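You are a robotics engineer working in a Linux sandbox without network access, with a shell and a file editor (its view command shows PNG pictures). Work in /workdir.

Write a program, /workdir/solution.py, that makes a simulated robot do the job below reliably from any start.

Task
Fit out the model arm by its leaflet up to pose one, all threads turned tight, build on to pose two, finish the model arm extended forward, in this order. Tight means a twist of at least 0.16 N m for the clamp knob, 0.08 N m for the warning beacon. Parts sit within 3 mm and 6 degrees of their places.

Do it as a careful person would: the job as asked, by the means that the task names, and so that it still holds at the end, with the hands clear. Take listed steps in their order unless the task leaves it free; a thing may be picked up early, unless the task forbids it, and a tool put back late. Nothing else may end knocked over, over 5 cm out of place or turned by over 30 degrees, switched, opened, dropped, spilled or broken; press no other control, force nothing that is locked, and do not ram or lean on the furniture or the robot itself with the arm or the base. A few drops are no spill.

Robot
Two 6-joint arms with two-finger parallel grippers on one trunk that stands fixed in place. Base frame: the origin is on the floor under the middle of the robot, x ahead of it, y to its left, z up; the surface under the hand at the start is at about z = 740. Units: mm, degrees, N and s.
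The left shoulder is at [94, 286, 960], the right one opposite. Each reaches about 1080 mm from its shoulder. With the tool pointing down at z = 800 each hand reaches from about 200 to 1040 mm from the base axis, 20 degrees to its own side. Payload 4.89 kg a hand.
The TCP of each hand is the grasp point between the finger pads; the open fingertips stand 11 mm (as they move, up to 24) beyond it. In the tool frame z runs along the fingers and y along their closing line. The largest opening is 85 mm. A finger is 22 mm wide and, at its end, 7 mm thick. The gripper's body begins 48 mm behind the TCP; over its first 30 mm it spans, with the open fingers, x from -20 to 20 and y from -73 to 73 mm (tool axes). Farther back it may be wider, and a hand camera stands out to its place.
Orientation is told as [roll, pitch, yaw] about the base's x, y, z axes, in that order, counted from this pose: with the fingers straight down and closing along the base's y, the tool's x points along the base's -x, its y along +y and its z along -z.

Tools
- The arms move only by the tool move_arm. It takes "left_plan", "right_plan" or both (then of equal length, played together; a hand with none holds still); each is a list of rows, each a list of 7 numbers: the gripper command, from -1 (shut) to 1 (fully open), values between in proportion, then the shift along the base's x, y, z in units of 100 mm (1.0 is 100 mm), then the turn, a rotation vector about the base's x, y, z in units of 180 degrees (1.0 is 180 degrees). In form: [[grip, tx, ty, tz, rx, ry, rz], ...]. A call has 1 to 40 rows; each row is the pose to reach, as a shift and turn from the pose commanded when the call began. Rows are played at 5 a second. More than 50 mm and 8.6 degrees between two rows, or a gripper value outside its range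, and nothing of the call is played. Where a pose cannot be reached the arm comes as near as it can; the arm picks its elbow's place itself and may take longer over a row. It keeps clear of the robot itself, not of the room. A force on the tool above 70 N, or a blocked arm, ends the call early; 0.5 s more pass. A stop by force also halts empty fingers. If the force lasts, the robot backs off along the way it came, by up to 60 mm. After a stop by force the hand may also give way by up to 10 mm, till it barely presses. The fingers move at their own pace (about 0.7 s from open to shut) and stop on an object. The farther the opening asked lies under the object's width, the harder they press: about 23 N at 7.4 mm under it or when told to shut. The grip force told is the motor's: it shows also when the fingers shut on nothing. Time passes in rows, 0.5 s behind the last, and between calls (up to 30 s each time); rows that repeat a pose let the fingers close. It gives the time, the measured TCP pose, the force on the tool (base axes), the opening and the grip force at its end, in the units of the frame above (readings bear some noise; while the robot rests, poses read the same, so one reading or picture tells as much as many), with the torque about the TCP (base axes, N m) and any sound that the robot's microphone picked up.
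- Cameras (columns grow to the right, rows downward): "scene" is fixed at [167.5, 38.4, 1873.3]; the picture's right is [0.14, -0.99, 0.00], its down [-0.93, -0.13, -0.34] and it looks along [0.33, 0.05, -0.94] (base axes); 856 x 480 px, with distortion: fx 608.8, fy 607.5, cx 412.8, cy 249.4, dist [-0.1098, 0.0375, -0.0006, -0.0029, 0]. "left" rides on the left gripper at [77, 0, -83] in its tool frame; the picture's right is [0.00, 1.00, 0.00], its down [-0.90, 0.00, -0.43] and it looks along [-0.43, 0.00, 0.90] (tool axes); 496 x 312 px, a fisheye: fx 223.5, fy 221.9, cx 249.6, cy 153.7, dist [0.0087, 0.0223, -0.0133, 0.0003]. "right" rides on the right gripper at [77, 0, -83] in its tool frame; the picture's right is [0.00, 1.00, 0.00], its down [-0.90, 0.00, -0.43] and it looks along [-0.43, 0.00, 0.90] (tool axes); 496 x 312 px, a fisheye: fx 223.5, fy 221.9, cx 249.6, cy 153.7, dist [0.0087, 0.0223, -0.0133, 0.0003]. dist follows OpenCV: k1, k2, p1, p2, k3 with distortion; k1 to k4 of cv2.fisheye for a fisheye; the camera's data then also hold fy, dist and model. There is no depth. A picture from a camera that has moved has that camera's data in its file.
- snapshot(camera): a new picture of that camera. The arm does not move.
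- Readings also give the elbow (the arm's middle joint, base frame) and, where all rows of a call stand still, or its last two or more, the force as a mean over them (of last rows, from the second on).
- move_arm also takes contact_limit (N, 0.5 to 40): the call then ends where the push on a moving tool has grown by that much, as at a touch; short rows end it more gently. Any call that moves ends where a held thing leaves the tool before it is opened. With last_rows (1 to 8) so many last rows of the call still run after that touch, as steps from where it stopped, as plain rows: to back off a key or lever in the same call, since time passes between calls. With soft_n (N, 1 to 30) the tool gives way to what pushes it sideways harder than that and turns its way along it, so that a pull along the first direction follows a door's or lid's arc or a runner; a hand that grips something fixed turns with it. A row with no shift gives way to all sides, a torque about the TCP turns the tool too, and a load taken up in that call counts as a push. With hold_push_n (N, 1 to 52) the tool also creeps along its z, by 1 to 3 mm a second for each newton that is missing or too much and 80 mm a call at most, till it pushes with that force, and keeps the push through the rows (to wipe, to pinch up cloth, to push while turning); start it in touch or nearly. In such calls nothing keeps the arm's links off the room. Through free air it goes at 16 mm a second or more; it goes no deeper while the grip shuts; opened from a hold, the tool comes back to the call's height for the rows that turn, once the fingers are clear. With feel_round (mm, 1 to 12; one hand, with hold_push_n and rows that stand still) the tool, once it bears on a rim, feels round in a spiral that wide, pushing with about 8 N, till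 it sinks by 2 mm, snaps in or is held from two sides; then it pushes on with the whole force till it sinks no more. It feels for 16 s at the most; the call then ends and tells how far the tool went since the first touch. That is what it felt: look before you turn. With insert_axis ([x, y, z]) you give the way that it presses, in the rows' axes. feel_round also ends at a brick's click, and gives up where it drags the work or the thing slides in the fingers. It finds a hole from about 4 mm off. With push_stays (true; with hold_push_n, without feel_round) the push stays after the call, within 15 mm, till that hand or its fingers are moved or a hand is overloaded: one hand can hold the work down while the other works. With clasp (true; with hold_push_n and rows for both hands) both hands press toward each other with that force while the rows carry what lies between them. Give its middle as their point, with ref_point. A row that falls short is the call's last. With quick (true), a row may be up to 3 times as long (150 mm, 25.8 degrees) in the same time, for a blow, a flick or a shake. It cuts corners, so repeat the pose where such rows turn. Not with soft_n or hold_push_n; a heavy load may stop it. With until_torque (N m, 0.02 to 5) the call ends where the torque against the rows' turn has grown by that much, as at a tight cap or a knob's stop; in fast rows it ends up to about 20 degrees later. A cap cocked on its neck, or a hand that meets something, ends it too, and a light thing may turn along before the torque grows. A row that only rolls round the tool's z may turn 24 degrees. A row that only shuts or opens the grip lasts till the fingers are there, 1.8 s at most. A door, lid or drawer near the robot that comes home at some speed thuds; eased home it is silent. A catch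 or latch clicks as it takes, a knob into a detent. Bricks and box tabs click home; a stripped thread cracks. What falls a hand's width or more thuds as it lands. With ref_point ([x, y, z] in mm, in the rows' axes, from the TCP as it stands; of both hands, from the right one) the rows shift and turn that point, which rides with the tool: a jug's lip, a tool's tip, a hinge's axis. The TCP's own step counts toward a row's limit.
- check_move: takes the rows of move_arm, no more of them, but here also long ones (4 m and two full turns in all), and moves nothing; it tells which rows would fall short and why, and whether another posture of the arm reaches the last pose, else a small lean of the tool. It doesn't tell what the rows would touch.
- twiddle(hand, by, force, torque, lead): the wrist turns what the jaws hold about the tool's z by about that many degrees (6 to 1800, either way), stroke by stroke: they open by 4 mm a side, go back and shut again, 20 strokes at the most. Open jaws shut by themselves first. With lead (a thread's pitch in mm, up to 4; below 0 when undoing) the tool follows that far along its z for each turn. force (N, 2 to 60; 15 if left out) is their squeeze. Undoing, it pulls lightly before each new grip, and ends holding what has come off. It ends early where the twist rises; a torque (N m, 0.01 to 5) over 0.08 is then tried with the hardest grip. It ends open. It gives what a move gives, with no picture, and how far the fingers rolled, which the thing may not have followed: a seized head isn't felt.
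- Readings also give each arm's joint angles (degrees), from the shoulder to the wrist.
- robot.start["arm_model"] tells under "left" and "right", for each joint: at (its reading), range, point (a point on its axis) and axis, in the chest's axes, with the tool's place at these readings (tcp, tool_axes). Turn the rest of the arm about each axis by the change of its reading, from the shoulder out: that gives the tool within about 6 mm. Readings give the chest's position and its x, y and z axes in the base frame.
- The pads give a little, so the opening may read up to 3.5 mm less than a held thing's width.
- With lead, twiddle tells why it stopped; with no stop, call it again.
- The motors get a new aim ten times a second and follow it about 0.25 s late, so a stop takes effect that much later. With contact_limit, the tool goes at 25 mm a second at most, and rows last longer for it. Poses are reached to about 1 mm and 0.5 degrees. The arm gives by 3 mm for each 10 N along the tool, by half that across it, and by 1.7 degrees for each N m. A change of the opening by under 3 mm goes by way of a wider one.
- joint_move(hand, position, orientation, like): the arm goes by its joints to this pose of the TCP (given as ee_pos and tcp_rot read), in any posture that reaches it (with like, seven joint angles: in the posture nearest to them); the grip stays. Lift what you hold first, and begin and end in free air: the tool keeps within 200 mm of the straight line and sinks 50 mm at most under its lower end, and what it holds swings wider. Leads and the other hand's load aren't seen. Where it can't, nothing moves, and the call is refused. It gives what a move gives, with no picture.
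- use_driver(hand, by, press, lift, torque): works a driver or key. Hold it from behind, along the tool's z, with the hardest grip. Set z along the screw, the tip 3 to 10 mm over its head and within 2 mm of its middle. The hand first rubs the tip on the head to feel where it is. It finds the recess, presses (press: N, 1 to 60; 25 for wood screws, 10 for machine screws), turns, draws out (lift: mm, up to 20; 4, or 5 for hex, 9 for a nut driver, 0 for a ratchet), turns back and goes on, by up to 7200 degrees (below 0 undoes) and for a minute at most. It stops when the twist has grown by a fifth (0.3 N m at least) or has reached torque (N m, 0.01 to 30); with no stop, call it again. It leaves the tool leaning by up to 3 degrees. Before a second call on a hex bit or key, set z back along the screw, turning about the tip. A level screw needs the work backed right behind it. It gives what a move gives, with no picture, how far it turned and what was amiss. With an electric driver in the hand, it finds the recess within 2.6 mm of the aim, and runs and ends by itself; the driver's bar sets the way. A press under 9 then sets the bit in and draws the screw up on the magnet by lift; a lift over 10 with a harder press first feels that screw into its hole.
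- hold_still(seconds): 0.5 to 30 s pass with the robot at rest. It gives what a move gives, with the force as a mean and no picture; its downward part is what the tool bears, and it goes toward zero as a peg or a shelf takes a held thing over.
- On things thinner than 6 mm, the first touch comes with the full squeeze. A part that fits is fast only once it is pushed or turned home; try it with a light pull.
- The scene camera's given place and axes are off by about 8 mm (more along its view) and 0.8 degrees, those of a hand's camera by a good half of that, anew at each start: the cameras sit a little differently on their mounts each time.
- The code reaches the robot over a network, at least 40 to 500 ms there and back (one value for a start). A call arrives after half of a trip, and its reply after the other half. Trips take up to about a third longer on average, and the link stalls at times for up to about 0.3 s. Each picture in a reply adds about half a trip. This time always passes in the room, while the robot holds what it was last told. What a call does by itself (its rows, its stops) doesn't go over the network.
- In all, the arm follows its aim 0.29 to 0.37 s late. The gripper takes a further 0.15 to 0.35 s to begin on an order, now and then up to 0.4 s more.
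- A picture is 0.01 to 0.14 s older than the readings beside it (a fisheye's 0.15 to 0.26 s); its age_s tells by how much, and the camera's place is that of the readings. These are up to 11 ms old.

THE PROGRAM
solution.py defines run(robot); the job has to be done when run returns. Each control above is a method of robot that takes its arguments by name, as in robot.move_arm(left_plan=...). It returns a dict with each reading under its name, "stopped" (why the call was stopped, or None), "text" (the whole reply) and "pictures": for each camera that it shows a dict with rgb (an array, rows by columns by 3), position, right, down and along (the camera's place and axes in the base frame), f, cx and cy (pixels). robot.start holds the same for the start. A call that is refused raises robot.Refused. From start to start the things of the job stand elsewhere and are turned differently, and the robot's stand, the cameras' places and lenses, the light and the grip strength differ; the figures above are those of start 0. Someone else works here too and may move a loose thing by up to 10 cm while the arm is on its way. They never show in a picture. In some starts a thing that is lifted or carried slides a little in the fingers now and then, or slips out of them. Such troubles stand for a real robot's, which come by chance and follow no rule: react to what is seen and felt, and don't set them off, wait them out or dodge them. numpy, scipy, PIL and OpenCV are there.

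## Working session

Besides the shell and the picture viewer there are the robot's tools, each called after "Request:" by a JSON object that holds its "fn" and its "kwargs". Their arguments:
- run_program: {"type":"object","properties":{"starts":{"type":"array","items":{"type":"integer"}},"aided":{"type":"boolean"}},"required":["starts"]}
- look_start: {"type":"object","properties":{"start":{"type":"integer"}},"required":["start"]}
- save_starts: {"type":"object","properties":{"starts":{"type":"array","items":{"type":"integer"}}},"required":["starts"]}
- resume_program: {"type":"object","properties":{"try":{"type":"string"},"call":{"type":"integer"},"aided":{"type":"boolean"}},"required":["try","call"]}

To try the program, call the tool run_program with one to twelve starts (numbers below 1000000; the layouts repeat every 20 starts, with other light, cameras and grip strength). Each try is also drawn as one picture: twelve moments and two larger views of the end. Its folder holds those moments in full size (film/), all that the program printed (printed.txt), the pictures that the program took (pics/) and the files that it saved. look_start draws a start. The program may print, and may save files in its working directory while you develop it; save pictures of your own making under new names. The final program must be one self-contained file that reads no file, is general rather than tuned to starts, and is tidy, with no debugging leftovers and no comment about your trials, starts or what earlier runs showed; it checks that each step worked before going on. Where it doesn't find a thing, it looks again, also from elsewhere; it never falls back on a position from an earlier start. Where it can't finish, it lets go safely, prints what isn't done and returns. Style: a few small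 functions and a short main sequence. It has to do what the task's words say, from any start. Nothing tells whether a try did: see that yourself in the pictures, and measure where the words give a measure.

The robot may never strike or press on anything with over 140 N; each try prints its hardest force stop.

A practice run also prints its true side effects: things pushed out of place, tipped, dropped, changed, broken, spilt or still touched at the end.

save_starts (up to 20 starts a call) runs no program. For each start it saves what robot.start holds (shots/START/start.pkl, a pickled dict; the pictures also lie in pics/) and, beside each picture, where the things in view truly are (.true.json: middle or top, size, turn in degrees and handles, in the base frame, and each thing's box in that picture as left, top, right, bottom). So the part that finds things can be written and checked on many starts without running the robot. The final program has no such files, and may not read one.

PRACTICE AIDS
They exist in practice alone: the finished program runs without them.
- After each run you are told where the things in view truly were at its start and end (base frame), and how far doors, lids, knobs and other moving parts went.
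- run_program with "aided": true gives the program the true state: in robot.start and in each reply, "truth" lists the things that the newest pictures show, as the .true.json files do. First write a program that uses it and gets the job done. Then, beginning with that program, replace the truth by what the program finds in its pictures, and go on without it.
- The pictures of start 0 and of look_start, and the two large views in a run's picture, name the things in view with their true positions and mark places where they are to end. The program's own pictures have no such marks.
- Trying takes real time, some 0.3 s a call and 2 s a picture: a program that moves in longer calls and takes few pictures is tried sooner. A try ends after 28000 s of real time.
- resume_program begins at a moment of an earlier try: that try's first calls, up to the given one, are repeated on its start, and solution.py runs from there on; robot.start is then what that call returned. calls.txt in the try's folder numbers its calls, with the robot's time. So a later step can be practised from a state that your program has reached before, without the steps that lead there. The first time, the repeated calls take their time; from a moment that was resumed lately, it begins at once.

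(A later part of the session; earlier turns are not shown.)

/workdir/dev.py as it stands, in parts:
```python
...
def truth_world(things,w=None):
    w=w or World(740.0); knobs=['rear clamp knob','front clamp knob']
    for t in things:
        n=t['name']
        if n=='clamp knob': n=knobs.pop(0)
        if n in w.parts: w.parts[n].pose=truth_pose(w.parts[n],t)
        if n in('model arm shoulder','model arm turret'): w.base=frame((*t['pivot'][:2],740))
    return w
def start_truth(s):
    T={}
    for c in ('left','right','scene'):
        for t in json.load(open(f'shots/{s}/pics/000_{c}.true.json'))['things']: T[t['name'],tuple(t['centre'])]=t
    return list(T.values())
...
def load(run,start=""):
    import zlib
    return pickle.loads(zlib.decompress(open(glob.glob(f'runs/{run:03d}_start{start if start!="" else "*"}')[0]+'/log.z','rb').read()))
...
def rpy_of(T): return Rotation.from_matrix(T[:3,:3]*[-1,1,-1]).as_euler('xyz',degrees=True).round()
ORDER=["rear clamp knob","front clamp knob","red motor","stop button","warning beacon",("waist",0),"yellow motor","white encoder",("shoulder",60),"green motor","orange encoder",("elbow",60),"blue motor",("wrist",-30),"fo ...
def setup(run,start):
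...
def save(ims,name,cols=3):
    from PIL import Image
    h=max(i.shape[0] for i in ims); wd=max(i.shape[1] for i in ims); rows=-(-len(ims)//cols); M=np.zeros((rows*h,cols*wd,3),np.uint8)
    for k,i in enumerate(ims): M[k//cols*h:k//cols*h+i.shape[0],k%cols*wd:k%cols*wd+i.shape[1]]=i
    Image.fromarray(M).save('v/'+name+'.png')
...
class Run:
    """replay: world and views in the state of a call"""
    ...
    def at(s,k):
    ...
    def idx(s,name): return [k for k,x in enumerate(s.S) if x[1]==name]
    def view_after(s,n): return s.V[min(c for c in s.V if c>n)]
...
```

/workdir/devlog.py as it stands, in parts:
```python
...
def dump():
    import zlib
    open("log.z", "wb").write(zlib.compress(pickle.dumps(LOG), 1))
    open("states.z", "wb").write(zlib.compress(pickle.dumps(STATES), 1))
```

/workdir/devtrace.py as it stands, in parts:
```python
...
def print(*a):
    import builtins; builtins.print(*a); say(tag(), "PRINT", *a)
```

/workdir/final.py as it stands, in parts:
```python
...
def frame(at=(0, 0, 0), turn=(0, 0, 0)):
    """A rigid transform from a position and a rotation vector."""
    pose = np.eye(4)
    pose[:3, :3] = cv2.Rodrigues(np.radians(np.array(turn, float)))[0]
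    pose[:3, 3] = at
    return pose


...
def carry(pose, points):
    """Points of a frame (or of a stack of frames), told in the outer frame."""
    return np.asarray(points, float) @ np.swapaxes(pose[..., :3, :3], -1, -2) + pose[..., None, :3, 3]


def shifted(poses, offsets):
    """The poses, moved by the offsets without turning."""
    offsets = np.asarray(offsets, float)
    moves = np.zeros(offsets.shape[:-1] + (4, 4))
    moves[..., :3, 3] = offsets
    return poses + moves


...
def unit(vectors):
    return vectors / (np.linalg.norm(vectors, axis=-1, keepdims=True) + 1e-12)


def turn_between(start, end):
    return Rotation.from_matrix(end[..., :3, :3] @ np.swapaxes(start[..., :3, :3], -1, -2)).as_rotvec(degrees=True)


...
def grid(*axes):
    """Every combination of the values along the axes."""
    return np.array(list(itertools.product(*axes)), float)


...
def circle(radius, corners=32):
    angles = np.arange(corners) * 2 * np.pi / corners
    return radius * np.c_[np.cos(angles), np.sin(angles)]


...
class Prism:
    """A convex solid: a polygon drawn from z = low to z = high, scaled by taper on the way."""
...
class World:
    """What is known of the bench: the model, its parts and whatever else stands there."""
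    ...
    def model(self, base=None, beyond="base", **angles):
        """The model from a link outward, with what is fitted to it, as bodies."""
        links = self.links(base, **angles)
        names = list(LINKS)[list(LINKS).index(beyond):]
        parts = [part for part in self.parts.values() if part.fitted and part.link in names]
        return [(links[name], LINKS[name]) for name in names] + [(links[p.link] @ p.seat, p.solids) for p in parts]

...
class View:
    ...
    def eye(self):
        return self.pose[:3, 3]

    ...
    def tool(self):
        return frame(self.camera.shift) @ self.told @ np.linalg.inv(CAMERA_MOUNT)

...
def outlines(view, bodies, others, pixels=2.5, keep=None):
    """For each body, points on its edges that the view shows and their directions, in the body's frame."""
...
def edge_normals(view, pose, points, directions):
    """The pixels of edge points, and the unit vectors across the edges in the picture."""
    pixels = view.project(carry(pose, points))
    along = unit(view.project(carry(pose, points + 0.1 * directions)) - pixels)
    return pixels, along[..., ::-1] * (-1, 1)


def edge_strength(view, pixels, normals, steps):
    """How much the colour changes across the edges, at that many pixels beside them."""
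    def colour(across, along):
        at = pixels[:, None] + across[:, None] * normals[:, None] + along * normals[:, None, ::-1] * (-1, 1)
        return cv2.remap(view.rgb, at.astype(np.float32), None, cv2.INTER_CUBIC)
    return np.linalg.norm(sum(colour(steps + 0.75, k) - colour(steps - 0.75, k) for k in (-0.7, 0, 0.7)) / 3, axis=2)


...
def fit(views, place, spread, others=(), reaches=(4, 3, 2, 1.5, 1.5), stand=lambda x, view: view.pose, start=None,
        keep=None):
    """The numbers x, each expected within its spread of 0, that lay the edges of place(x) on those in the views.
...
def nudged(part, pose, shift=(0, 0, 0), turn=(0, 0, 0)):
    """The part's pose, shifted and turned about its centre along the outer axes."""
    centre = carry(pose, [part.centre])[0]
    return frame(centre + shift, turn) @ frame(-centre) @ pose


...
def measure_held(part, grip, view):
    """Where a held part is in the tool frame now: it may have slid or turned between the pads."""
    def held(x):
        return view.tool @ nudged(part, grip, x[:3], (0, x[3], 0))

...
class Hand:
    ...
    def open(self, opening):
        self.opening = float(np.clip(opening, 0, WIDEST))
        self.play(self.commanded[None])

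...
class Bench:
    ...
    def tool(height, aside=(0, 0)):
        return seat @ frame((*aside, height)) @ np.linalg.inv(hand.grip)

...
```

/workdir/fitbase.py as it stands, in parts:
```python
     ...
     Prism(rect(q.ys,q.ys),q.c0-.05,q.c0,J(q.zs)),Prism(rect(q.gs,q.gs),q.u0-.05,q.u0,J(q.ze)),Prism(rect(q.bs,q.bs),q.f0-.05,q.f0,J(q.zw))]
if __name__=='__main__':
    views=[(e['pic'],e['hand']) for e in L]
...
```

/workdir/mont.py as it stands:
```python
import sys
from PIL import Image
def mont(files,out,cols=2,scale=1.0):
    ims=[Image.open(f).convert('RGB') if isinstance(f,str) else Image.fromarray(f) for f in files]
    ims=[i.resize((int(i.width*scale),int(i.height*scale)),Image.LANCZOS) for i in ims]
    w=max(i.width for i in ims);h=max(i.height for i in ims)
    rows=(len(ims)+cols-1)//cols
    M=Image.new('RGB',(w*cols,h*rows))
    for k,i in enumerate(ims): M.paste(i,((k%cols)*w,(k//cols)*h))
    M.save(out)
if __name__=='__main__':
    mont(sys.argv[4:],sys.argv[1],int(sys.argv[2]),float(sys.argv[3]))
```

View /workdir/v/enc.png

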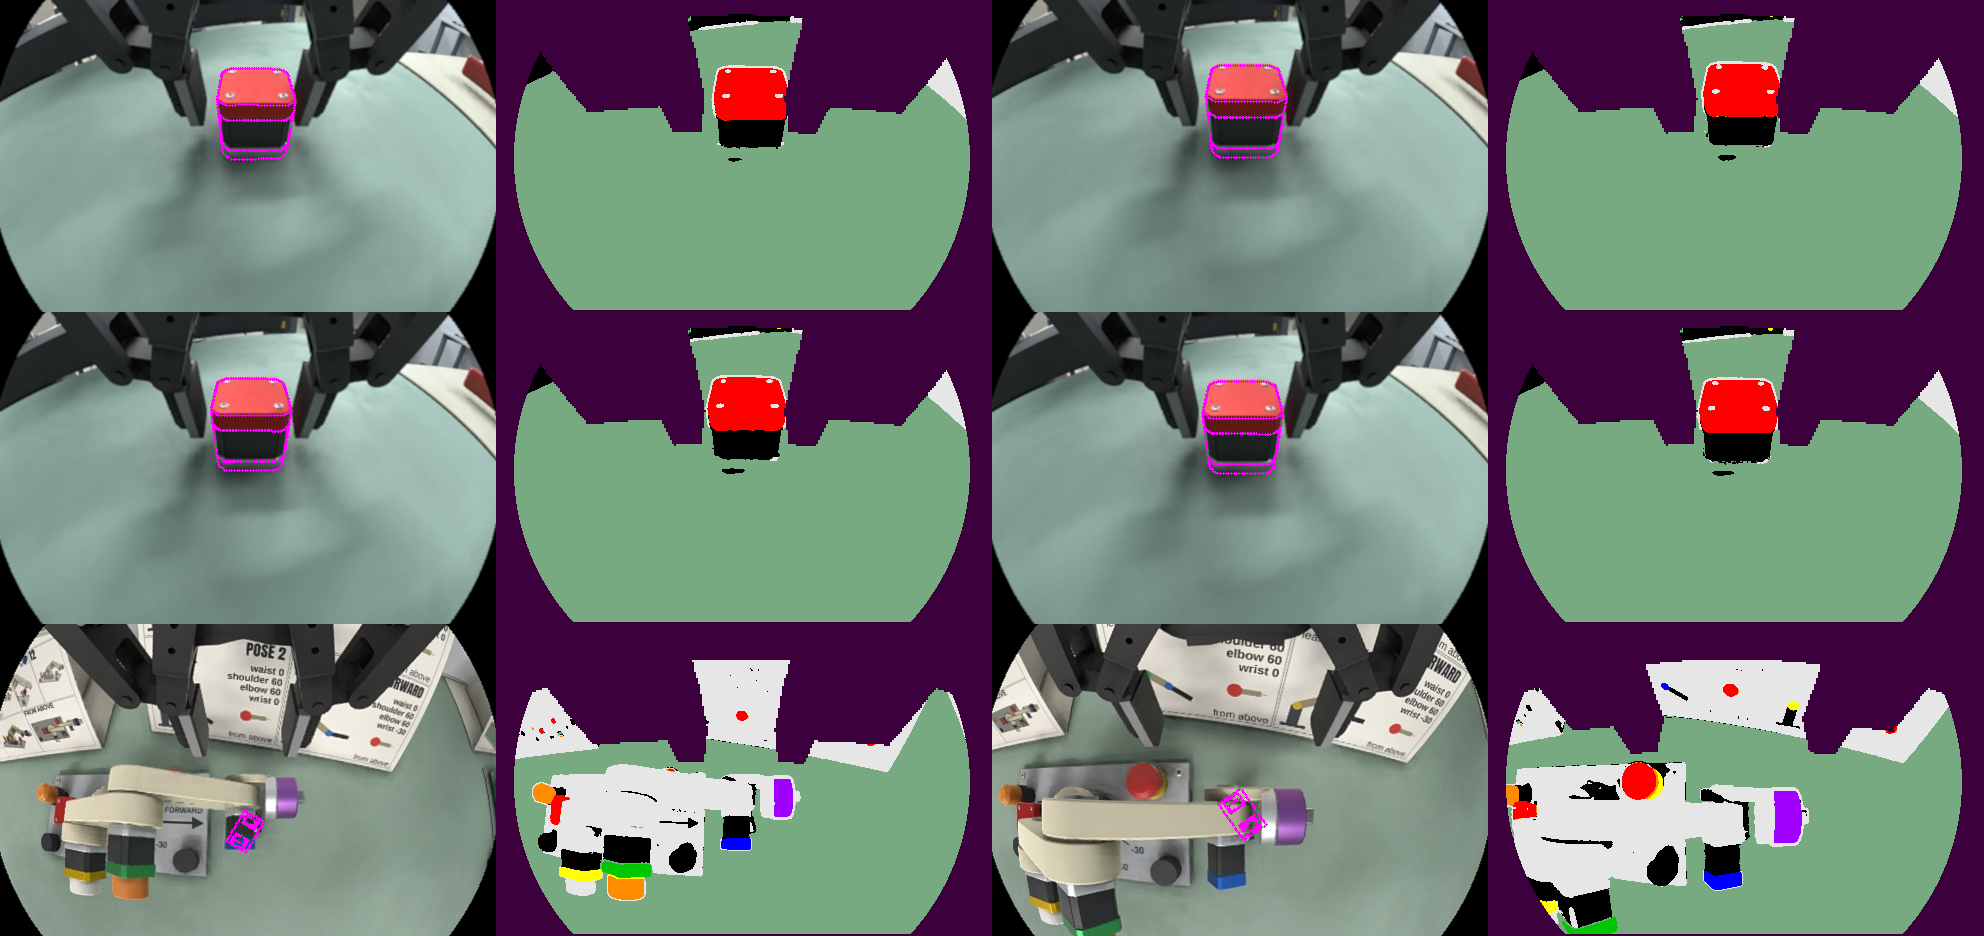

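```bash
cd /workdir; ls shots | tr '\n' ' '; cat > t6.py <<'E'
from dev import *
import matplotlib; 
E
cat > t6.py <<'E'
from dev import *
im=np.full((1000,1300,3),255,np.uint8)
def px(x,y): return int(650-y*1.1),int(250-x*1.1)
w=World(740.); w.base=frame((0,0,740)); w.angles=dict(waist=0,shoulder=60,elbow=60,wrist=-30)
for p in w.parts.values(): p.fitted=True
for pose,so in w.model():
    for s in so:
        c=carry(pose,s.corners); h=cv2.convexHull(np.array([px(*q[:2]) for q in c])); cv2.polylines(im,[h],True,(120,120,120),1)
COL={'clamp knob':(0,0,0),'red motor':(255,0,0),'stop button':(160,0,0),'warning beacon':(255,170,90),'yellow motor':(200,200,0),'white encoder':(170,170,170),'green motor':(0,170,0),'orange encoder':(255,120,0),'blue motor':(0,0,255),'force sensor':(170,0,255),'model hand':(0,200,200)}
for s in range(20):
    T=start_truth(s); b=[t['pivot'] for t in T if t['name'] in('model arm shoulder','model arm turret')][0]
    for t in T:
        if t['name'] in COL:
            q=px(t['centre'][0]-b[0],t['centre'][1]-b[1]); cv2.circle(im,q,7,COL[t['name']],-1); cv2.putText(im,str(s),(q[0]+6,q[1]-4),0,0.4,COL[t['name']],1)
save([im[100:850]],'lay',1)
E
python3 t6.py
```

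```text
0 1 10 11 12 13 14 15 16 17 18 19 2 3 4 5 6 7 8 9 
```

View /workdir/v/lay.png

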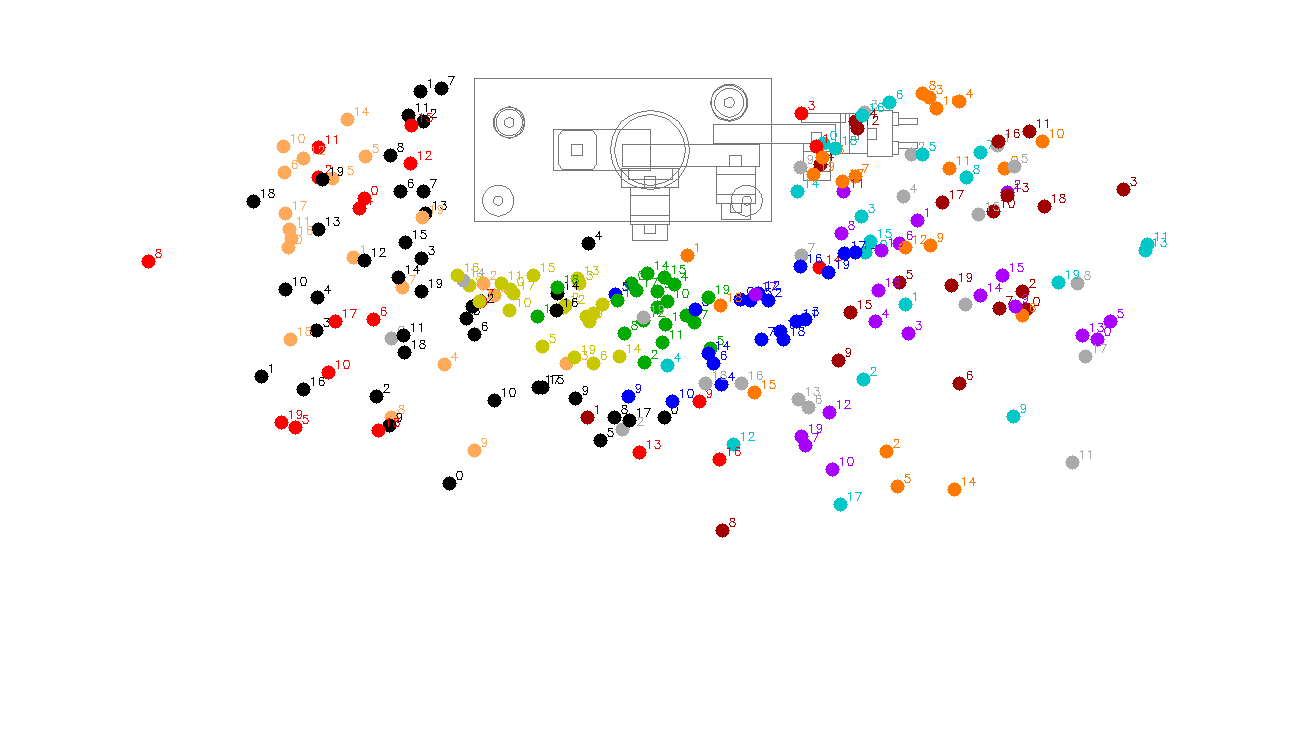

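```bash
cd /workdir; cat > t7.py <<'E'
from dev import *
L=load(17,5)
st=L[0][2]
for h in('left','right'): print(h, st['arm_model'][h]['range'])
for n in (281,282,283,319,320,321,358,359,429,430,431,481,482,483):
    nm,k,o=L[n]
    h='left' if 'left_plan' in k else 'right' if 'right_plan' in k else None
    if h:
        P=np.array(k[h+'_plan']); print(n,h,len(P),(P[-1,1:4]*100).round(),(P[-1,4:]*180).round(),'->',o[h+'_ee_pos'],o[h+'_tcp_rot'],o[h+'_joint angles'],o['time_s'],[l for l in o['text'].split('\n') if not l.startswith(('left_','right_','chest','time_s'))])
    else: print(n,nm,[(o.get(h+'_ee_pos'),o.get(h+'_joint angles')) for h in('left','right')])
E
python3 t7.py | cut -c1-420
```

```text
left [[-170.0, 170.0], [-95.0, 112.0], [0.0, 0.0], [2.0, 164.0], [-66.0, 273.0], [-170.0, 170.0], [-175.0, 175.0]]
right [[-170.0, 170.0], [-95.0, 112.0], [0.0, 0.0], [2.0, 164.0], [-66.0, 273.0], [-170.0, 170.0], [-175.0, 175.0]]
281 snapshot [(None, None), (None, None)]
282 right 12 [ -70. -416.   -5.] [ 0. -0. -0.] -> [432.6, -500.1, 1114.5] [0.3, -0.3, 0.2] [-33.0, -18.7, 0.0, 109.6, 91.0, 89.6, -33.2] 584.3 ["right joints allow a turn about the tool's z of: [200.0, -140.0]"]
283 hold_still [([433.2, 500.5, 1124.4], [-32.7, -18.5, 0.0, 108.1, 89.7, 90.1, -32.7]), ([432.7, -500.0, 1114.4], [-32.9, -18.7, 0.0, 109.6, 91.0, 89.6, -33.1])]
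319 snapshot [(None, None), (None, None)]
320 left 11 [-70. 364.  -2.] [-0. -0. -0.] -> [424.5, 504.5, 1118.0] [-0.3, -0.1, -0.4] [-34.2, -19.6, 0.0, 109.6, 89.9, 89.7, -34.6] 644.8 ["left joints allow a turn about the tool's z of: [140.0, -210.0]"]
321 hold_still [([424.7, 504.5, 1118.1], [-34.2, -19.6, 0.0, 109.6, 90.0, 89.8, -34.5]), ([430.0, -499.6, 1121.1], [-32.6, -18.9, 0.0, 108.7, 89.8, 90.3, -32.3])]
358 right 12 [ -71. -416.    2.] [-0. -0.  0.] -> [427.7, -498.5, 1127.3] [-0.1, 0.0, -0.1] [-32.8, -19.3, 0.0, 108.1, 88.9, 90.1, -32.7] 701.0 ["right joints allow a turn about the tool's z of: [200.0, -140.0]"]
359 hold_still [([428.2, 502.9, 1120.5], [-33.5, -19.2, 0.0, 109.0, 89.9, 90.0, -33.9]), ([427.9, -498.3, 1127.3], [-32.8, -19.3, 0.0, 108.1, 88.9, 90.1, -32.6])]
429 left 3 [17. -6. 68.] [ 0. -0.  0.] -> [438.1, 395.2, 841.0] [0.2, -15.0, 160.1] [-11.9, 7.0, 0.0, 129.6, 123.6, 97.6, 149.1] 818.9 ["left joints allow a turn about the tool's z of: [320.0, -20.0]"]
430 hold_still [([438.1, 395.3, 841.0], [-11.9, 7.0, 0.0, 129.6, 123.6, 97.6, 149.1]), ([427.3, -500.3, 1121.6], [-33.1, -19.4, 0.0, 109.0, 89.8, 90.1, -33.2])]
431 left 18 [  88. -110.    7.] [ -29.   -4. -123.] -> [466.0, 357.6, 842.9] [9.6, -7.1, 119.0] [-8.4, 9.2, 0.0, 126.3, 124.1, 93.1, 111.5] 822.4 ["left joints allow a turn about the tool's z of: [280.0, -60.0]", 'stopped in row 8 (left hand): the held thing left the tool; the commanded pose is now the measured one']
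481 hold_still [([444.7, 373.7, 839.4], [-21.1, 3.5, 0.0, 135.0, 128.3, 78.6, -133.3]), ([431.1, -500.9, 1121.0], [-32.8, -18.7, 0.0, 108.6, 89.9, 90.3, -32.9])]
482 left 8 [ 170. -198.   14.] [ 0.  0. 21.] -> [616.2, 181.7, 854.8] [0.0, -15.0, -89.7] [4.2, 24.3, 0.0, 107.4, 133.0, 75.0, -85.3] 909.9 ["left joints allow a turn about the tool's z of: [90.0, -260.0]"]
483 hold_still [([615.9, 182.1, 855.0], [4.2, 24.2, 0.0, 107.5, 133.0, 75.1, -85.4]), ([431.3, -501.0, 1121.0], [-32.8, -18.6, 0.0, 108.6, 89.9, 90.3, -32.9])]
```

```bash
cd /workdir; cat > t7.py <<'E'
from dev import *
import sys
L=load(int(sys.argv[1]),int(sys.argv[2])); a,b=int(sys.argv[3]),int(sys.argv[4])
cmd={h:np.array(L[0][2][h+'_ee_pos']) for h in('left','right')}
for n,(nm,k,o) in enumerate(L):
    h='left' if 'left_plan' in k else 'right' if 'right_plan' in k else k.get('hand')
    if h and nm=='move_arm':
        P=np.array(k[h+'_plan']); cmd[h]=cmd[h]+P[-1,1:4]*100
        e=np.array(o[h+'_ee_pos'])-cmd[h]
        if o['stopped']: cmd[h]=np.array(o[h+'_ee_pos'])
        if a<=n<=b: print(n,h[0],len(P),'step',(P[-1,1:4]*100).round(),'at',np.round(o[h+'_ee_pos']),np.round(o[h+'_tcp_rot']),'err',e.round(1),(o['stopped'] or '')[:30])
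    elif h: cmd[h]=np.array(o[h+'_ee_pos'])
    elif nm=='hold_still' and a<=n<=b: print(n,'   hold',[ (np.array(o[h+'_ee_pos'])-cmd[h]).round(1) for h in('left','right')])
E
python3 t7.py 17 5 262 284; python3 t7.py 17 5 474 484
```

```text
263 l 11 step [-70. 362.   4.] at [ 433.  500. 1124.] [ 0. -0.  0.] err [0.6 0.7 1.4] 
264    hold [array([0.8, 0.6, 1.3]), array([ 1.6, -0.4, -0.8])]
265 r 1 step [0. 0. 0.] at [ 429. -502. 1118.] [ 0.  0. -0.] err [ 1.6 -0.4 -0.8] 
266 r 6 step [ 71. 178.   2.] at [ 501. -326. 1120.] [-0.  0.  0.] err [ 2.7 -2.1 -0.8] 
267    hold [array([0.8, 0.6, 1.4]), array([ 2.7, -2.4, -0.8])]
268    hold [array([0.8, 0.6, 1.4]), array([ 2.7, -2.4, -0.9])]
270 r 6 step [199.   2.  -0.] at [ 700. -322. 1122.] [-0. -0. -0.] err [ 1.9 -0.6  1. ] 
271    hold [array([1.1, 0.8, 1.6]), array([ 2. , -0.5,  0.8])]
272    hold [array([1.1, 0.8, 1.6]), array([ 2. , -0.5,  0.8])]
274 r 7 step [  1. 238.  -2.] at [ 700.  -85. 1116.] [ 0.  0. -0.] err [ 1.3 -1.8 -3.5] 
275    hold [array([1.2, 0.9, 1.7]), array([ 1.3, -1.8, -3.4])]
276    hold [array([1.2, 0.9, 1.7]), array([ 1.3, -1.8, -3.4])]
278 r 6 step [-199.    1.    4.] at [ 499.  -83. 1124.] [-0.  0.  0.] err [ 0.5 -0.9  1.2] 
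279    hold [array([1.1, 0.9, 1.7]), array([ 0.9, -0.8,  1.1])]
280    hold [array([1.1, 0.9, 1.7]), array([ 0.9, -0.8,  1.2])]
282 r 12 step [ -70. -416.   -5.] at [ 433. -500. 1114.] [ 0. -0.  0.] err [ 3.3 -1.9 -4.3] 
283    hold [array([1.2, 0.9, 1.7]), array([ 3.4, -1.8, -4.4])]
284 r 2 step [-2.  1.  6.] at [ 430. -499. 1120.] [-0.  0. -0.] err [ 2.8 -1.7 -3.8] 
474 l 3 step [ -7. -15. -69.] at [435. 360. 775.] [  -0.  -15. -111.] err [-2.3  0.2  1.5] 
475    hold [array([-2.3,  0.2,  1.5]), array([1.8, 0.7, 3.9])]
476    hold [array([-2.3,  0.2,  1.5]), array([1.8, 0.7, 3.9])]
478 l 2 step [ 1. -0. -1.] at [436. 360. 773.] [  -0.  -15. -111.] err [-2.3  0.7  0.8] 
479 l 1 step [ 0. -0.  0.] at [436. 360. 773.] [   0.  -15. -111.] err [-2.3  0.6  0.8] 
480 l 3 step [ 7. 17. 68.] at [445. 374. 839.] [   0.  -15. -111.] err [-0.  -1.9 -1.1] 
481    hold [array([-0.2, -2. , -0.6]), array([1.9, 0.7, 3.9])]
482 l 8 step [ 170. -198.   14.] at [616. 182. 855.] [  0. -15. -90.] err [1.6 4.3 0.7] 
483    hold [array([1.3, 4.7, 0.9]), array([2.1, 0.6, 3.9])]
```

```bash
cd /workdir; cat > t8.py <<'E'
from dev import *
for st in (0,1,2,4,5,6):
    L=load(17,st)
    cmd={h:np.array(L[0][2][h+'_ee_pos']) for h in('left','right')}; last={h:np.zeros(3) for h in cmd}; D=[]
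    for n,(nm,k,o) in enumerate(L):
        h='left' if 'left_plan' in k else 'right' if 'right_plan' in k else k.get('hand')
        if h and nm=='move_arm':
            P=np.array(k[h+'_plan']); cmd[h]=cmd[h]+P[-1,1:4]*100
            oo=L[n+1][2] if n+1<len(L) and L[n+1][0]=='hold_still' else o
            e=np.array(oo[h+'_ee_pos'])-cmd[h]
            if o['stopped']: cmd[h]=np.array(o[h+'_ee_pos']); last[h]=None
            else:
                if last[h] is not None and np.linalg.norm(o[h+'_wrist_force'])<3: D.append((np.linalg.norm(P[-1,1:4])*100,np.linalg.norm(e-last[h]),np.linalg.norm(e)))
                last[h]=e
        elif h: cmd[h]=np.array(o[h+'_ee_pos']); last[h]=None
    D=np.array(D)
    print(st,' | '.join(f"{a}-{b}: n{m.sum()} de {np.sqrt((D[m,1]**2).mean()):.2f} e {np.sqrt((D[m,2]**2).mean()):.2f}" for a,b in((0,.5),(.5,3),(3,15),(15,40),(40,90),(90,200),(200,900)) for m in [(D[:,0]>=a)&(D[:,0]<b)] if m.any()))
E
python3 t8.py
```

```text
0 0-0.5: n110 de 0.43 e 1.01 | 0.5-3: n9 de 0.70 e 0.82 | 3-15: n25 de 0.75 e 0.74 | 15-40: n13 de 1.01 e 0.80 | 40-90: n96 de 1.13 e 0.95 | 90-200: n56 de 1.23 e 1.11 | 200-900: n90 de 1.31 e 1.06
1 0-0.5: n75 de 0.60 e 1.44 | 0.5-3: n16 de 1.18 e 1.23 | 3-15: n18 de 1.20 e 1.01 | 15-40: n10 de 1.18 e 1.35 | 40-90: n62 de 1.78 e 1.58 | 90-200: n36 de 2.29 e 2.02 | 200-900: n75 de 2.53 e 1.97
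2 0-0.5: n87 de 0.60 e 1.54 | 0.5-3: n23 de 0.78 e 1.17 | 3-15: n26 de 1.06 e 1.17 | 15-40: n11 de 1.47 e 1.60 | 40-90: n110 de 1.93 e 1.74 | 90-200: n36 de 1.95 e 1.70 | 200-900: n33 de 2.23 e 1.96
4 0-0.5: n89 de 0.62 e 1.68 | 0.5-3: n23 de 0.90 e 1.29 | 3-15: n29 de 1.07 e 1.70 | 15-40: n11 de 1.69 e 1.73 | 40-90: n110 de 1.71 e 1.95 | 90-200: n32 de 2.18 e 1.69 | 200-900: n49 de 2.09 e 2.01
5 0-0.5: n47 de 0.87 e 2.23 | 0.5-3: n20 de 1.07 e 1.99 | 3-15: n15 de 2.07 e 1.74 | 15-40: n7 de 2.28 e 1.96 | 40-90: n25 de 2.42 e 2.49 | 90-200: n30 de 3.01 e 2.48 | 200-900: n46 de 3.83 e 3.18
6 0-0.5: n80 de 0.69 e 1.72 | 0.5-3: n25 de 0.99 e 1.45 | 3-15: n27 de 1.18 e 1.45 | 15-40: n14 de 1.37 e 1.62 | 40-90: n109 de 1.86 e 1.84 | 90-200: n31 de 1.86 e 1.67 | 200-900: n36 de 2.32 e 2.19
```

```bash
cd /workdir; cat > t8.py <<'E'
from dev import *
D=[]
for st in (0,1,2,4,5,6):
    L=load(17,st); d=[]
    cmd={h:np.array(L[0][2][h+'_ee_pos']) for h in('left','right')}; last={h:np.zeros(3) for h in cmd}; fresh={h:0 for h in cmd}; tp=0; J={h:np.array(L[0][2][h+'_joint angles']) for h in cmd}
    for n,(nm,k,o) in enumerate(L):
        h='left' if 'left_plan' in k else 'right' if 'right_plan' in k else k.get('hand')
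        if h and nm=='move_arm':
            P=np.array(k[h+'_plan']); cmd[h]=cmd[h]+P[-1,1:4]*100
            oo=L[n+1][2] if n+1<len(L) and L[n+1][0]=='hold_still' else o
            e=np.array(oo[h+'_ee_pos'])-cmd[h]
            if o['stopped']: cmd[h]=np.array(o[h+'_ee_pos']); fresh[h]=1
            else:
                if np.linalg.norm(o[h+'_wrist_force'])<3: d.append((st,np.linalg.norm(P[-1,1:4])*100,len(P),fresh[h],'contact_limit' in k,*last[h],*e,*unit(P[-1,1:4]),np.linalg.norm(P[-1,4:])*180))
                last[h]=e; fresh[h]=0
        elif h: cmd[h]=np.array(o[h+'_ee_pos']); fresh[h]=2
    d=np.array(d); s=np.sqrt((d[d[:,1]>40,8:11]**2).mean()); print(st,round(s,2),np.sqrt((d[d[:,1]>40,8:11]**2).mean(0)),d[d[:,1]>40,8:11].mean(0)); d[:,5:11]/=s; D.append(d)
D=np.concatenate(D)
def reg(m,name):
    if m.sum()<5: return
    A=np.c_[D[m,5:8].ravel(),D[m,11:14].ravel()]; y=D[m,8:11].ravel(); c=np.linalg.lstsq(A,y,rcond=None)[0]
    print(f"{name:28s} n{m.sum():4d} rho {c[0]:.2f} dir {c[1]:.2f} resid {np.std(y-A@c):.2f} raw {np.std(y):.2f}")
for a,b in((0,.5),(.5,3),(3,15),(15,40),(40,90),(90,200),(200,900)):
    m=(D[:,1]>=a)&(D[:,1]<b)&(D[:,3]==0)
    for r0,r1 in((1,2),(2,4),(4,8),(8,14),(14,41)): reg(m&(D[:,2]>=r0)&(D[:,2]<r1),f"len {a}-{b} rows {r0}-{r1-1}")
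reg(D[:,3]==1,'after stop'); reg((D[:,3]==1)&(D[:,1]<5),'after stop small'); reg(D[:,3]==2,'after twiddle')
E
python3 t8.py
```

```text
0 0.59 [0.58 0.61 0.6 ] [-0.05 -0.18  0.09]
1 1.07 [1.24 0.97 0.98] [-0.33 -0.08  0.01]
2 1.03 [0.97 1.1  1.  ] [-0.08  0.11 -0.09]
4 1.11 [1.25 1.08 0.98] [-0.31 -0.12 -0.12]
5 1.63 [1.68 1.53 1.67] [-0.01  0.08 -0.19]
6 1.09 [1.06 1.02 1.19] [-0.02 -0.28  0.21]
len 0-0.5 rows 1-1           n 250 rho 0.95 dir 32.80 resid 0.25 raw 1.10
len 0-0.5 rows 2-3           n  24 rho 0.87 dir -0.25 resid 0.34 raw 0.94
len 0-0.5 rows 8-13          n 214 rho 0.64 dir -0.00 resid 0.40 raw 0.50
len 0.5-3 rows 2-3           n  47 rho 0.71 dir -0.05 resid 0.42 raw 0.89
len 0.5-3 rows 8-13          n  68 rho 0.71 dir 0.21 resid 0.41 raw 0.54
len 3-15 rows 2-3            n  11 rho 0.69 dir 0.07 resid 0.38 raw 0.79
len 3-15 rows 4-7            n  66 rho 0.61 dir -0.16 resid 0.56 raw 0.80
len 3-15 rows 8-13           n  59 rho 0.45 dir -0.29 resid 0.51 raw 0.60
len 15-40 rows 2-3           n  35 rho 0.62 dir -0.06 resid 0.70 raw 0.98
len 15-40 rows 4-7           n  15 rho 0.36 dir 0.04 resid 0.49 raw 0.58
len 15-40 rows 8-13          n  11 rho 0.35 dir -0.11 resid 0.57 raw 0.63
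len 15-40 rows 14-40         n   5 rho -0.04 dir 0.18 resid 0.29 raw 0.31
len 40-90 rows 2-3           n 370 rho 0.49 dir -0.12 resid 0.90 raw 1.03
len 40-90 rows 4-7           n 108 rho 0.39 dir -0.00 resid 0.65 raw 0.73
len 40-90 rows 8-13          n  23 rho 0.28 dir -0.07 resid 0.60 raw 0.66
len 40-90 rows 14-40         n  11 rho 0.27 dir -0.11 resid 0.51 raw 0.57
len 90-200 rows 4-7          n 161 rho 0.36 dir -0.01 resid 0.98 raw 1.05
len 90-200 rows 8-13         n  43 rho 0.30 dir -0.04 resid 0.75 raw 0.80
len 90-200 rows 14-40        n  17 rho 0.26 dir -0.44 resid 0.59 raw 0.64
len 200-900 rows 4-7         n  78 rho 0.23 dir -0.16 resid 0.99 raw 1.02
len 200-900 rows 8-13        n 148 rho 0.10 dir 0.00 resid 1.04 raw 1.05
len 200-900 rows 14-40       n 103 rho 0.45 dir -0.11 resid 1.06 raw 1.13
after stop                   n 185 rho 0.04 dir -0.14 resid 0.50 raw 0.50
after stop small             n 184 rho 0.04 dir -0.13 resid 0.49 raw 0.49
after twiddle                n  20 rho -0.03 dir -0.14 resid 0.12 raw 0.12
```

```bash
cd /workdir; python3 - <<'E'
import json
from dev import *
for t in start_truth(0): print(t['name'],t.get('size'))
E
cat > t9.py <<'E'
from dev import *
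H=[]
for st in (0,1,2,4,5,6):
    R=Run(17,st)
    for k in R.idx('check_held'):
        w,s=R.at(k); n=R.S[k][0]; h=s['hands'][s['cur']]
        if not h['held'] or (st,n) in((0,489),(1,726),(6,564)): continue
        v=R.view_after(n); v=copy.copy(v); v.camera=copy.copy(v.camera); v.truth=None; v.last=None
        H.append((st,n,h['held'],h['grip'],v))
pickle.dump(H,open('/tmp/held.pkl','wb'))
for name,r in(('white encoder',16),('orange encoder',13)):
    V=[x for x in H if x[2]==name]
    for st,n,_,g,v in V:
        def place(x): return [(v.tool@g@frame((x[0],x[1],0))@np.diag([1+x[2]/r,1+x[2]/r,1,1]),[Prism(circle(r),0,14.5,'light')])]
        x,sh=fit([v],place,(1,1,1)); print(name,st,n,x,round(sh,2), np.degrees(np.arccos((v.tool@g)[:3,2]@unit(v.eye-(v.tool@g)[:3,3]))).round())
E
python3 t9.py
```

```text
clamp knob [28.0, 28.0, 20.0]
clamp knob [28.0, 28.0, 20.0]
warning beacon [29.0, 29.0, 41.0]
stop button [34.0, 34.0, 24.0]
red motor [35.0, 35.0, 36.0]
yellow motor [35.0, 35.0, 52.0]
white encoder [32.0, 32.0, 15.0]
green motor [28.0, 28.0, 52.0]
orange encoder [26.0, 26.0, 15.0]
blue motor [20.0, 20.0, 44.0]
force sensor [36.0, 36.0, 24.0]
model hand [42.0, 26.0, 46.0]
model arm wrist None
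model arm elbow None
model arm shoulder None
arm leaflet [420.0, 193.0, 265.0]
white encoder 0 360 [-0.26 -0.32 -0.29] 0.87 1.0
white encoder 1 409 [ 0.81 -0.22 -0.31] 0.87 3.0
white encoder 1 681 [ 0.85  0.02 -0.72] 0.74 27.0
white encoder 2 502 [-0.32  0.06 -0.38] 0.85 0.0
white encoder 4 476 [-0.2  -0.11 -0.31] 0.9 5.0
white encoder 6 417 [ 0.27 -0.17 -0.28] 0.84 1.0
orange encoder 0 447 [ 1.23 -0.37  0.39] 0.84 7.0
orange encoder 0 515 [ 0.37  0.19 -0.2 ] 0.84 7.0
orange encoder 2 617 [ 0.12  0.04 -0.21] 0.91 5.0
orange encoder 4 684 [ 0.12  0.02 -0.41] 0.84 1.0
orange encoder 6 521 [ 0.17 -0.01 -0.13] 0.95 1.0
orange encoder 6 595 [ 0.12 -0.71  0.26] 0.86 1.0
```

```bash
cd /workdir; cat > t10.py <<'E'
from dev import *
import final, sys
from multiprocessing import Pool
H=pickle.load(open('/tmp/held.pkl','rb')); W=World(740.)
def scores(views, bodies, motions, others=(), steps=np.array([-0.6,0.6])):
    total, count = np.zeros(len(motions)), 10
    for view in views:
        for (pose, _), (points, directions) in zip(bodies, outlines(view, bodies, others, pixels=4)):
            for chunk in np.array_split(np.arange(len(motions)), len(motions) // 40 + 1) if len(points) else ():
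                pixels, normals = edge_normals(view, motions[chunk] @ pose, points, directions)
                strength = edge_strength(view, pixels.reshape(-1, 2), normals.reshape(-1, 2), steps).max(1)
                total[chunk] += np.tanh(strength / 30).reshape(len(chunk), -1).sum(1)
            count += len(points)
    return total / count
def new(part,grip,view,P):
    def held(x): return view.tool @ nudged(part, grip, x[:3], (0, x[3], 0))
    def merit(x): return scores([view],[(held(x),part.solids)],np.eye(4)[None])[0]
    slides=grid(np.arange(-8,8.1,0.8),[0],np.arange(-8,8.1,0.8)); turns=np.arange(-15,16,3)
    S=np.array([scores([view],[(held((0,0,0,t)),part.solids)],shifted(np.eye(4),slides@view.tool[:3,:3].T)) for t in turns])
    S-=P['a']*np.linalg.norm(slides,axis=1)+P['b']*abs(turns)[:,None]
    i,j=np.unravel_index(S.argmax(),S.shape)
    x0=fit([view],lambda x:[(held(x),part.solids)],(0.7,0.3,0.7,0.7),reaches=P['r'])[0]
    x1=fit([view],lambda x:[(held(x),part.solids)],P['sp'],start=np.r_[slides[j],turns[i]],reaches=(2,1.5,1.5))[0]
    gain=merit(x1)-merit(x0)
    return np.linalg.inv(view.tool)@held(x1 if gain>P['g'] else x0),gain
def job(a):
    i,mode,P=a; st,n,name,g,v=H[i]; p=W.parts[name]; rng=np.random.default_rng(i)
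    d=np.zeros(4)
    if mode:
        ang=rng.uniform(0,6.28); d[[0,2]]=rng.uniform(1.5,6)*np.array([np.cos(ang),np.sin(ang)])
    if mode==2: d[3]=rng.uniform(3,10)*rng.choice([-1,1])
    g0=nudged(p,g,d[:3],(0,d[3],0))
    r,gain=(measure_held(p,g0,v),0) if P is None else new(p,g0,v,P)
    tip=[(0,0,p.corners[:,2].min())]
    e=(carry(r,tip)-carry(g,tip))[0]@g[:3,:3]
    return np.hypot(*e[:2]),e[2],turn_between(g,r)[1],gain
if __name__=='__main__':
  names=np.array([h[2].split()[-1] if 'motor' not in h[2] else h[2][:3] for h in H])
  with Pool(8) as pool:
    for P in eval(sys.argv[1]):
        print(P)
        for mode in (0,1,2):
            R=np.array(pool.map(job,[(i,mode,P) for i in range(len(H))]))
            bad=(R[:,0]>1.3)|(abs(R[:,2])>3)|(abs(R[:,1])>2)
            print(' ',mode,'bad',bad.sum(),'of',len(H),{str(k):int((bad&(names==k)).sum()) for k in set(names[bad])},'med',np.median(abs(R[:,:3]),0),'gain',np.percentile(R[:,3],[0,10,50,90,100]))
E
nproc; OMP_NUM_THREADS=1 python3 t10.py "[None, dict(a=.004,b=.003,r=(3,2,1.5,1.5),sp=(4,.3,4,6),g=.06), dict(a=.002,b=.002,r=(2,1.5,1.5),sp=(3,.3,3,4),g=.04)]"
```

```text
2
None
  0 bad 10 of 63 {'encoder': 10} med [0.28 0.24 0.12] gain [0. 0. 0. 0. 0.]
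  1 bad 38 of 63 {'blu': 1, 'sensor': 2, 'gre': 2, 'encoder': 12, 'button': 4, 'hand': 1, 'beacon': 2, 'red': 4, 'knob': 10} med [1.41 1.4  0.39] gain [0. 0. 0. 0. 0.]
  2 bad 38 of 63 {'blu': 2, 'sensor': 3, 'gre': 3, 'encoder': 12, 'yel': 2, 'button': 4, 'beacon': 1, 'red': 4, 'knob': 7} med [1.31 1.27 1.74] gain [0. 0. 0. 0. 0.]
{'a': 0.004, 'b': 0.003, 'r': (3, 2, 1.5, 1.5), 'sp': (4, 0.3, 4, 6), 'g': 0.06}
  0 bad 4 of 63 {'encoder': 2, 'button': 2} med [0.23 0.21 0.07] gain [-0.08 -0.02  0.    0.03  0.11]
  1 bad 26 of 63 {'sensor': 2, 'encoder': 9, 'button': 4, 'beacon': 1, 'red': 4, 'knob': 6} med [0.77 1.17 0.39] gain [-0.08 -0.    0.2   0.42  0.51]
  2 bad 31 of 63 {'blu': 2, 'sensor': 3, 'gre': 2, 'encoder': 11, 'yel': 1, 'button': 2, 'beacon': 1, 'red': 1, 'knob': 8} med [0.79 0.91 1.42] gain [-0.02  0.01  0.24  0.38  0.54]
{'a': 0.002, 'b': 0.002, 'r': (2, 1.5, 1.5), 'sp': (3, 0.3, 3, 4), 'g': 0.04}
  0 bad 4 of 63 {'encoder': 2, 'button': 2} med [0.23 0.21 0.07] gain [-0.02 -0.01 -0.    0.02  0.11]
  1 bad 25 of 63 {'sensor': 2, 'gre': 1, 'encoder': 8, 'button': 4, 'beacon': 1, 'red': 4, 'knob': 5} med [0.79 1.22 0.41] gain [-0.05 -0.    0.22  0.44  0.51]
  2 bad 35 of 63 {'blu': 2, 'sensor': 4, 'gre': 2, 'encoder': 11, 'yel': 1, 'button': 4, 'red': 2, 'knob': 9} med [1.06 1.02 1.58] gain [-0.01  0.02  0.24  0.39  0.54]
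```

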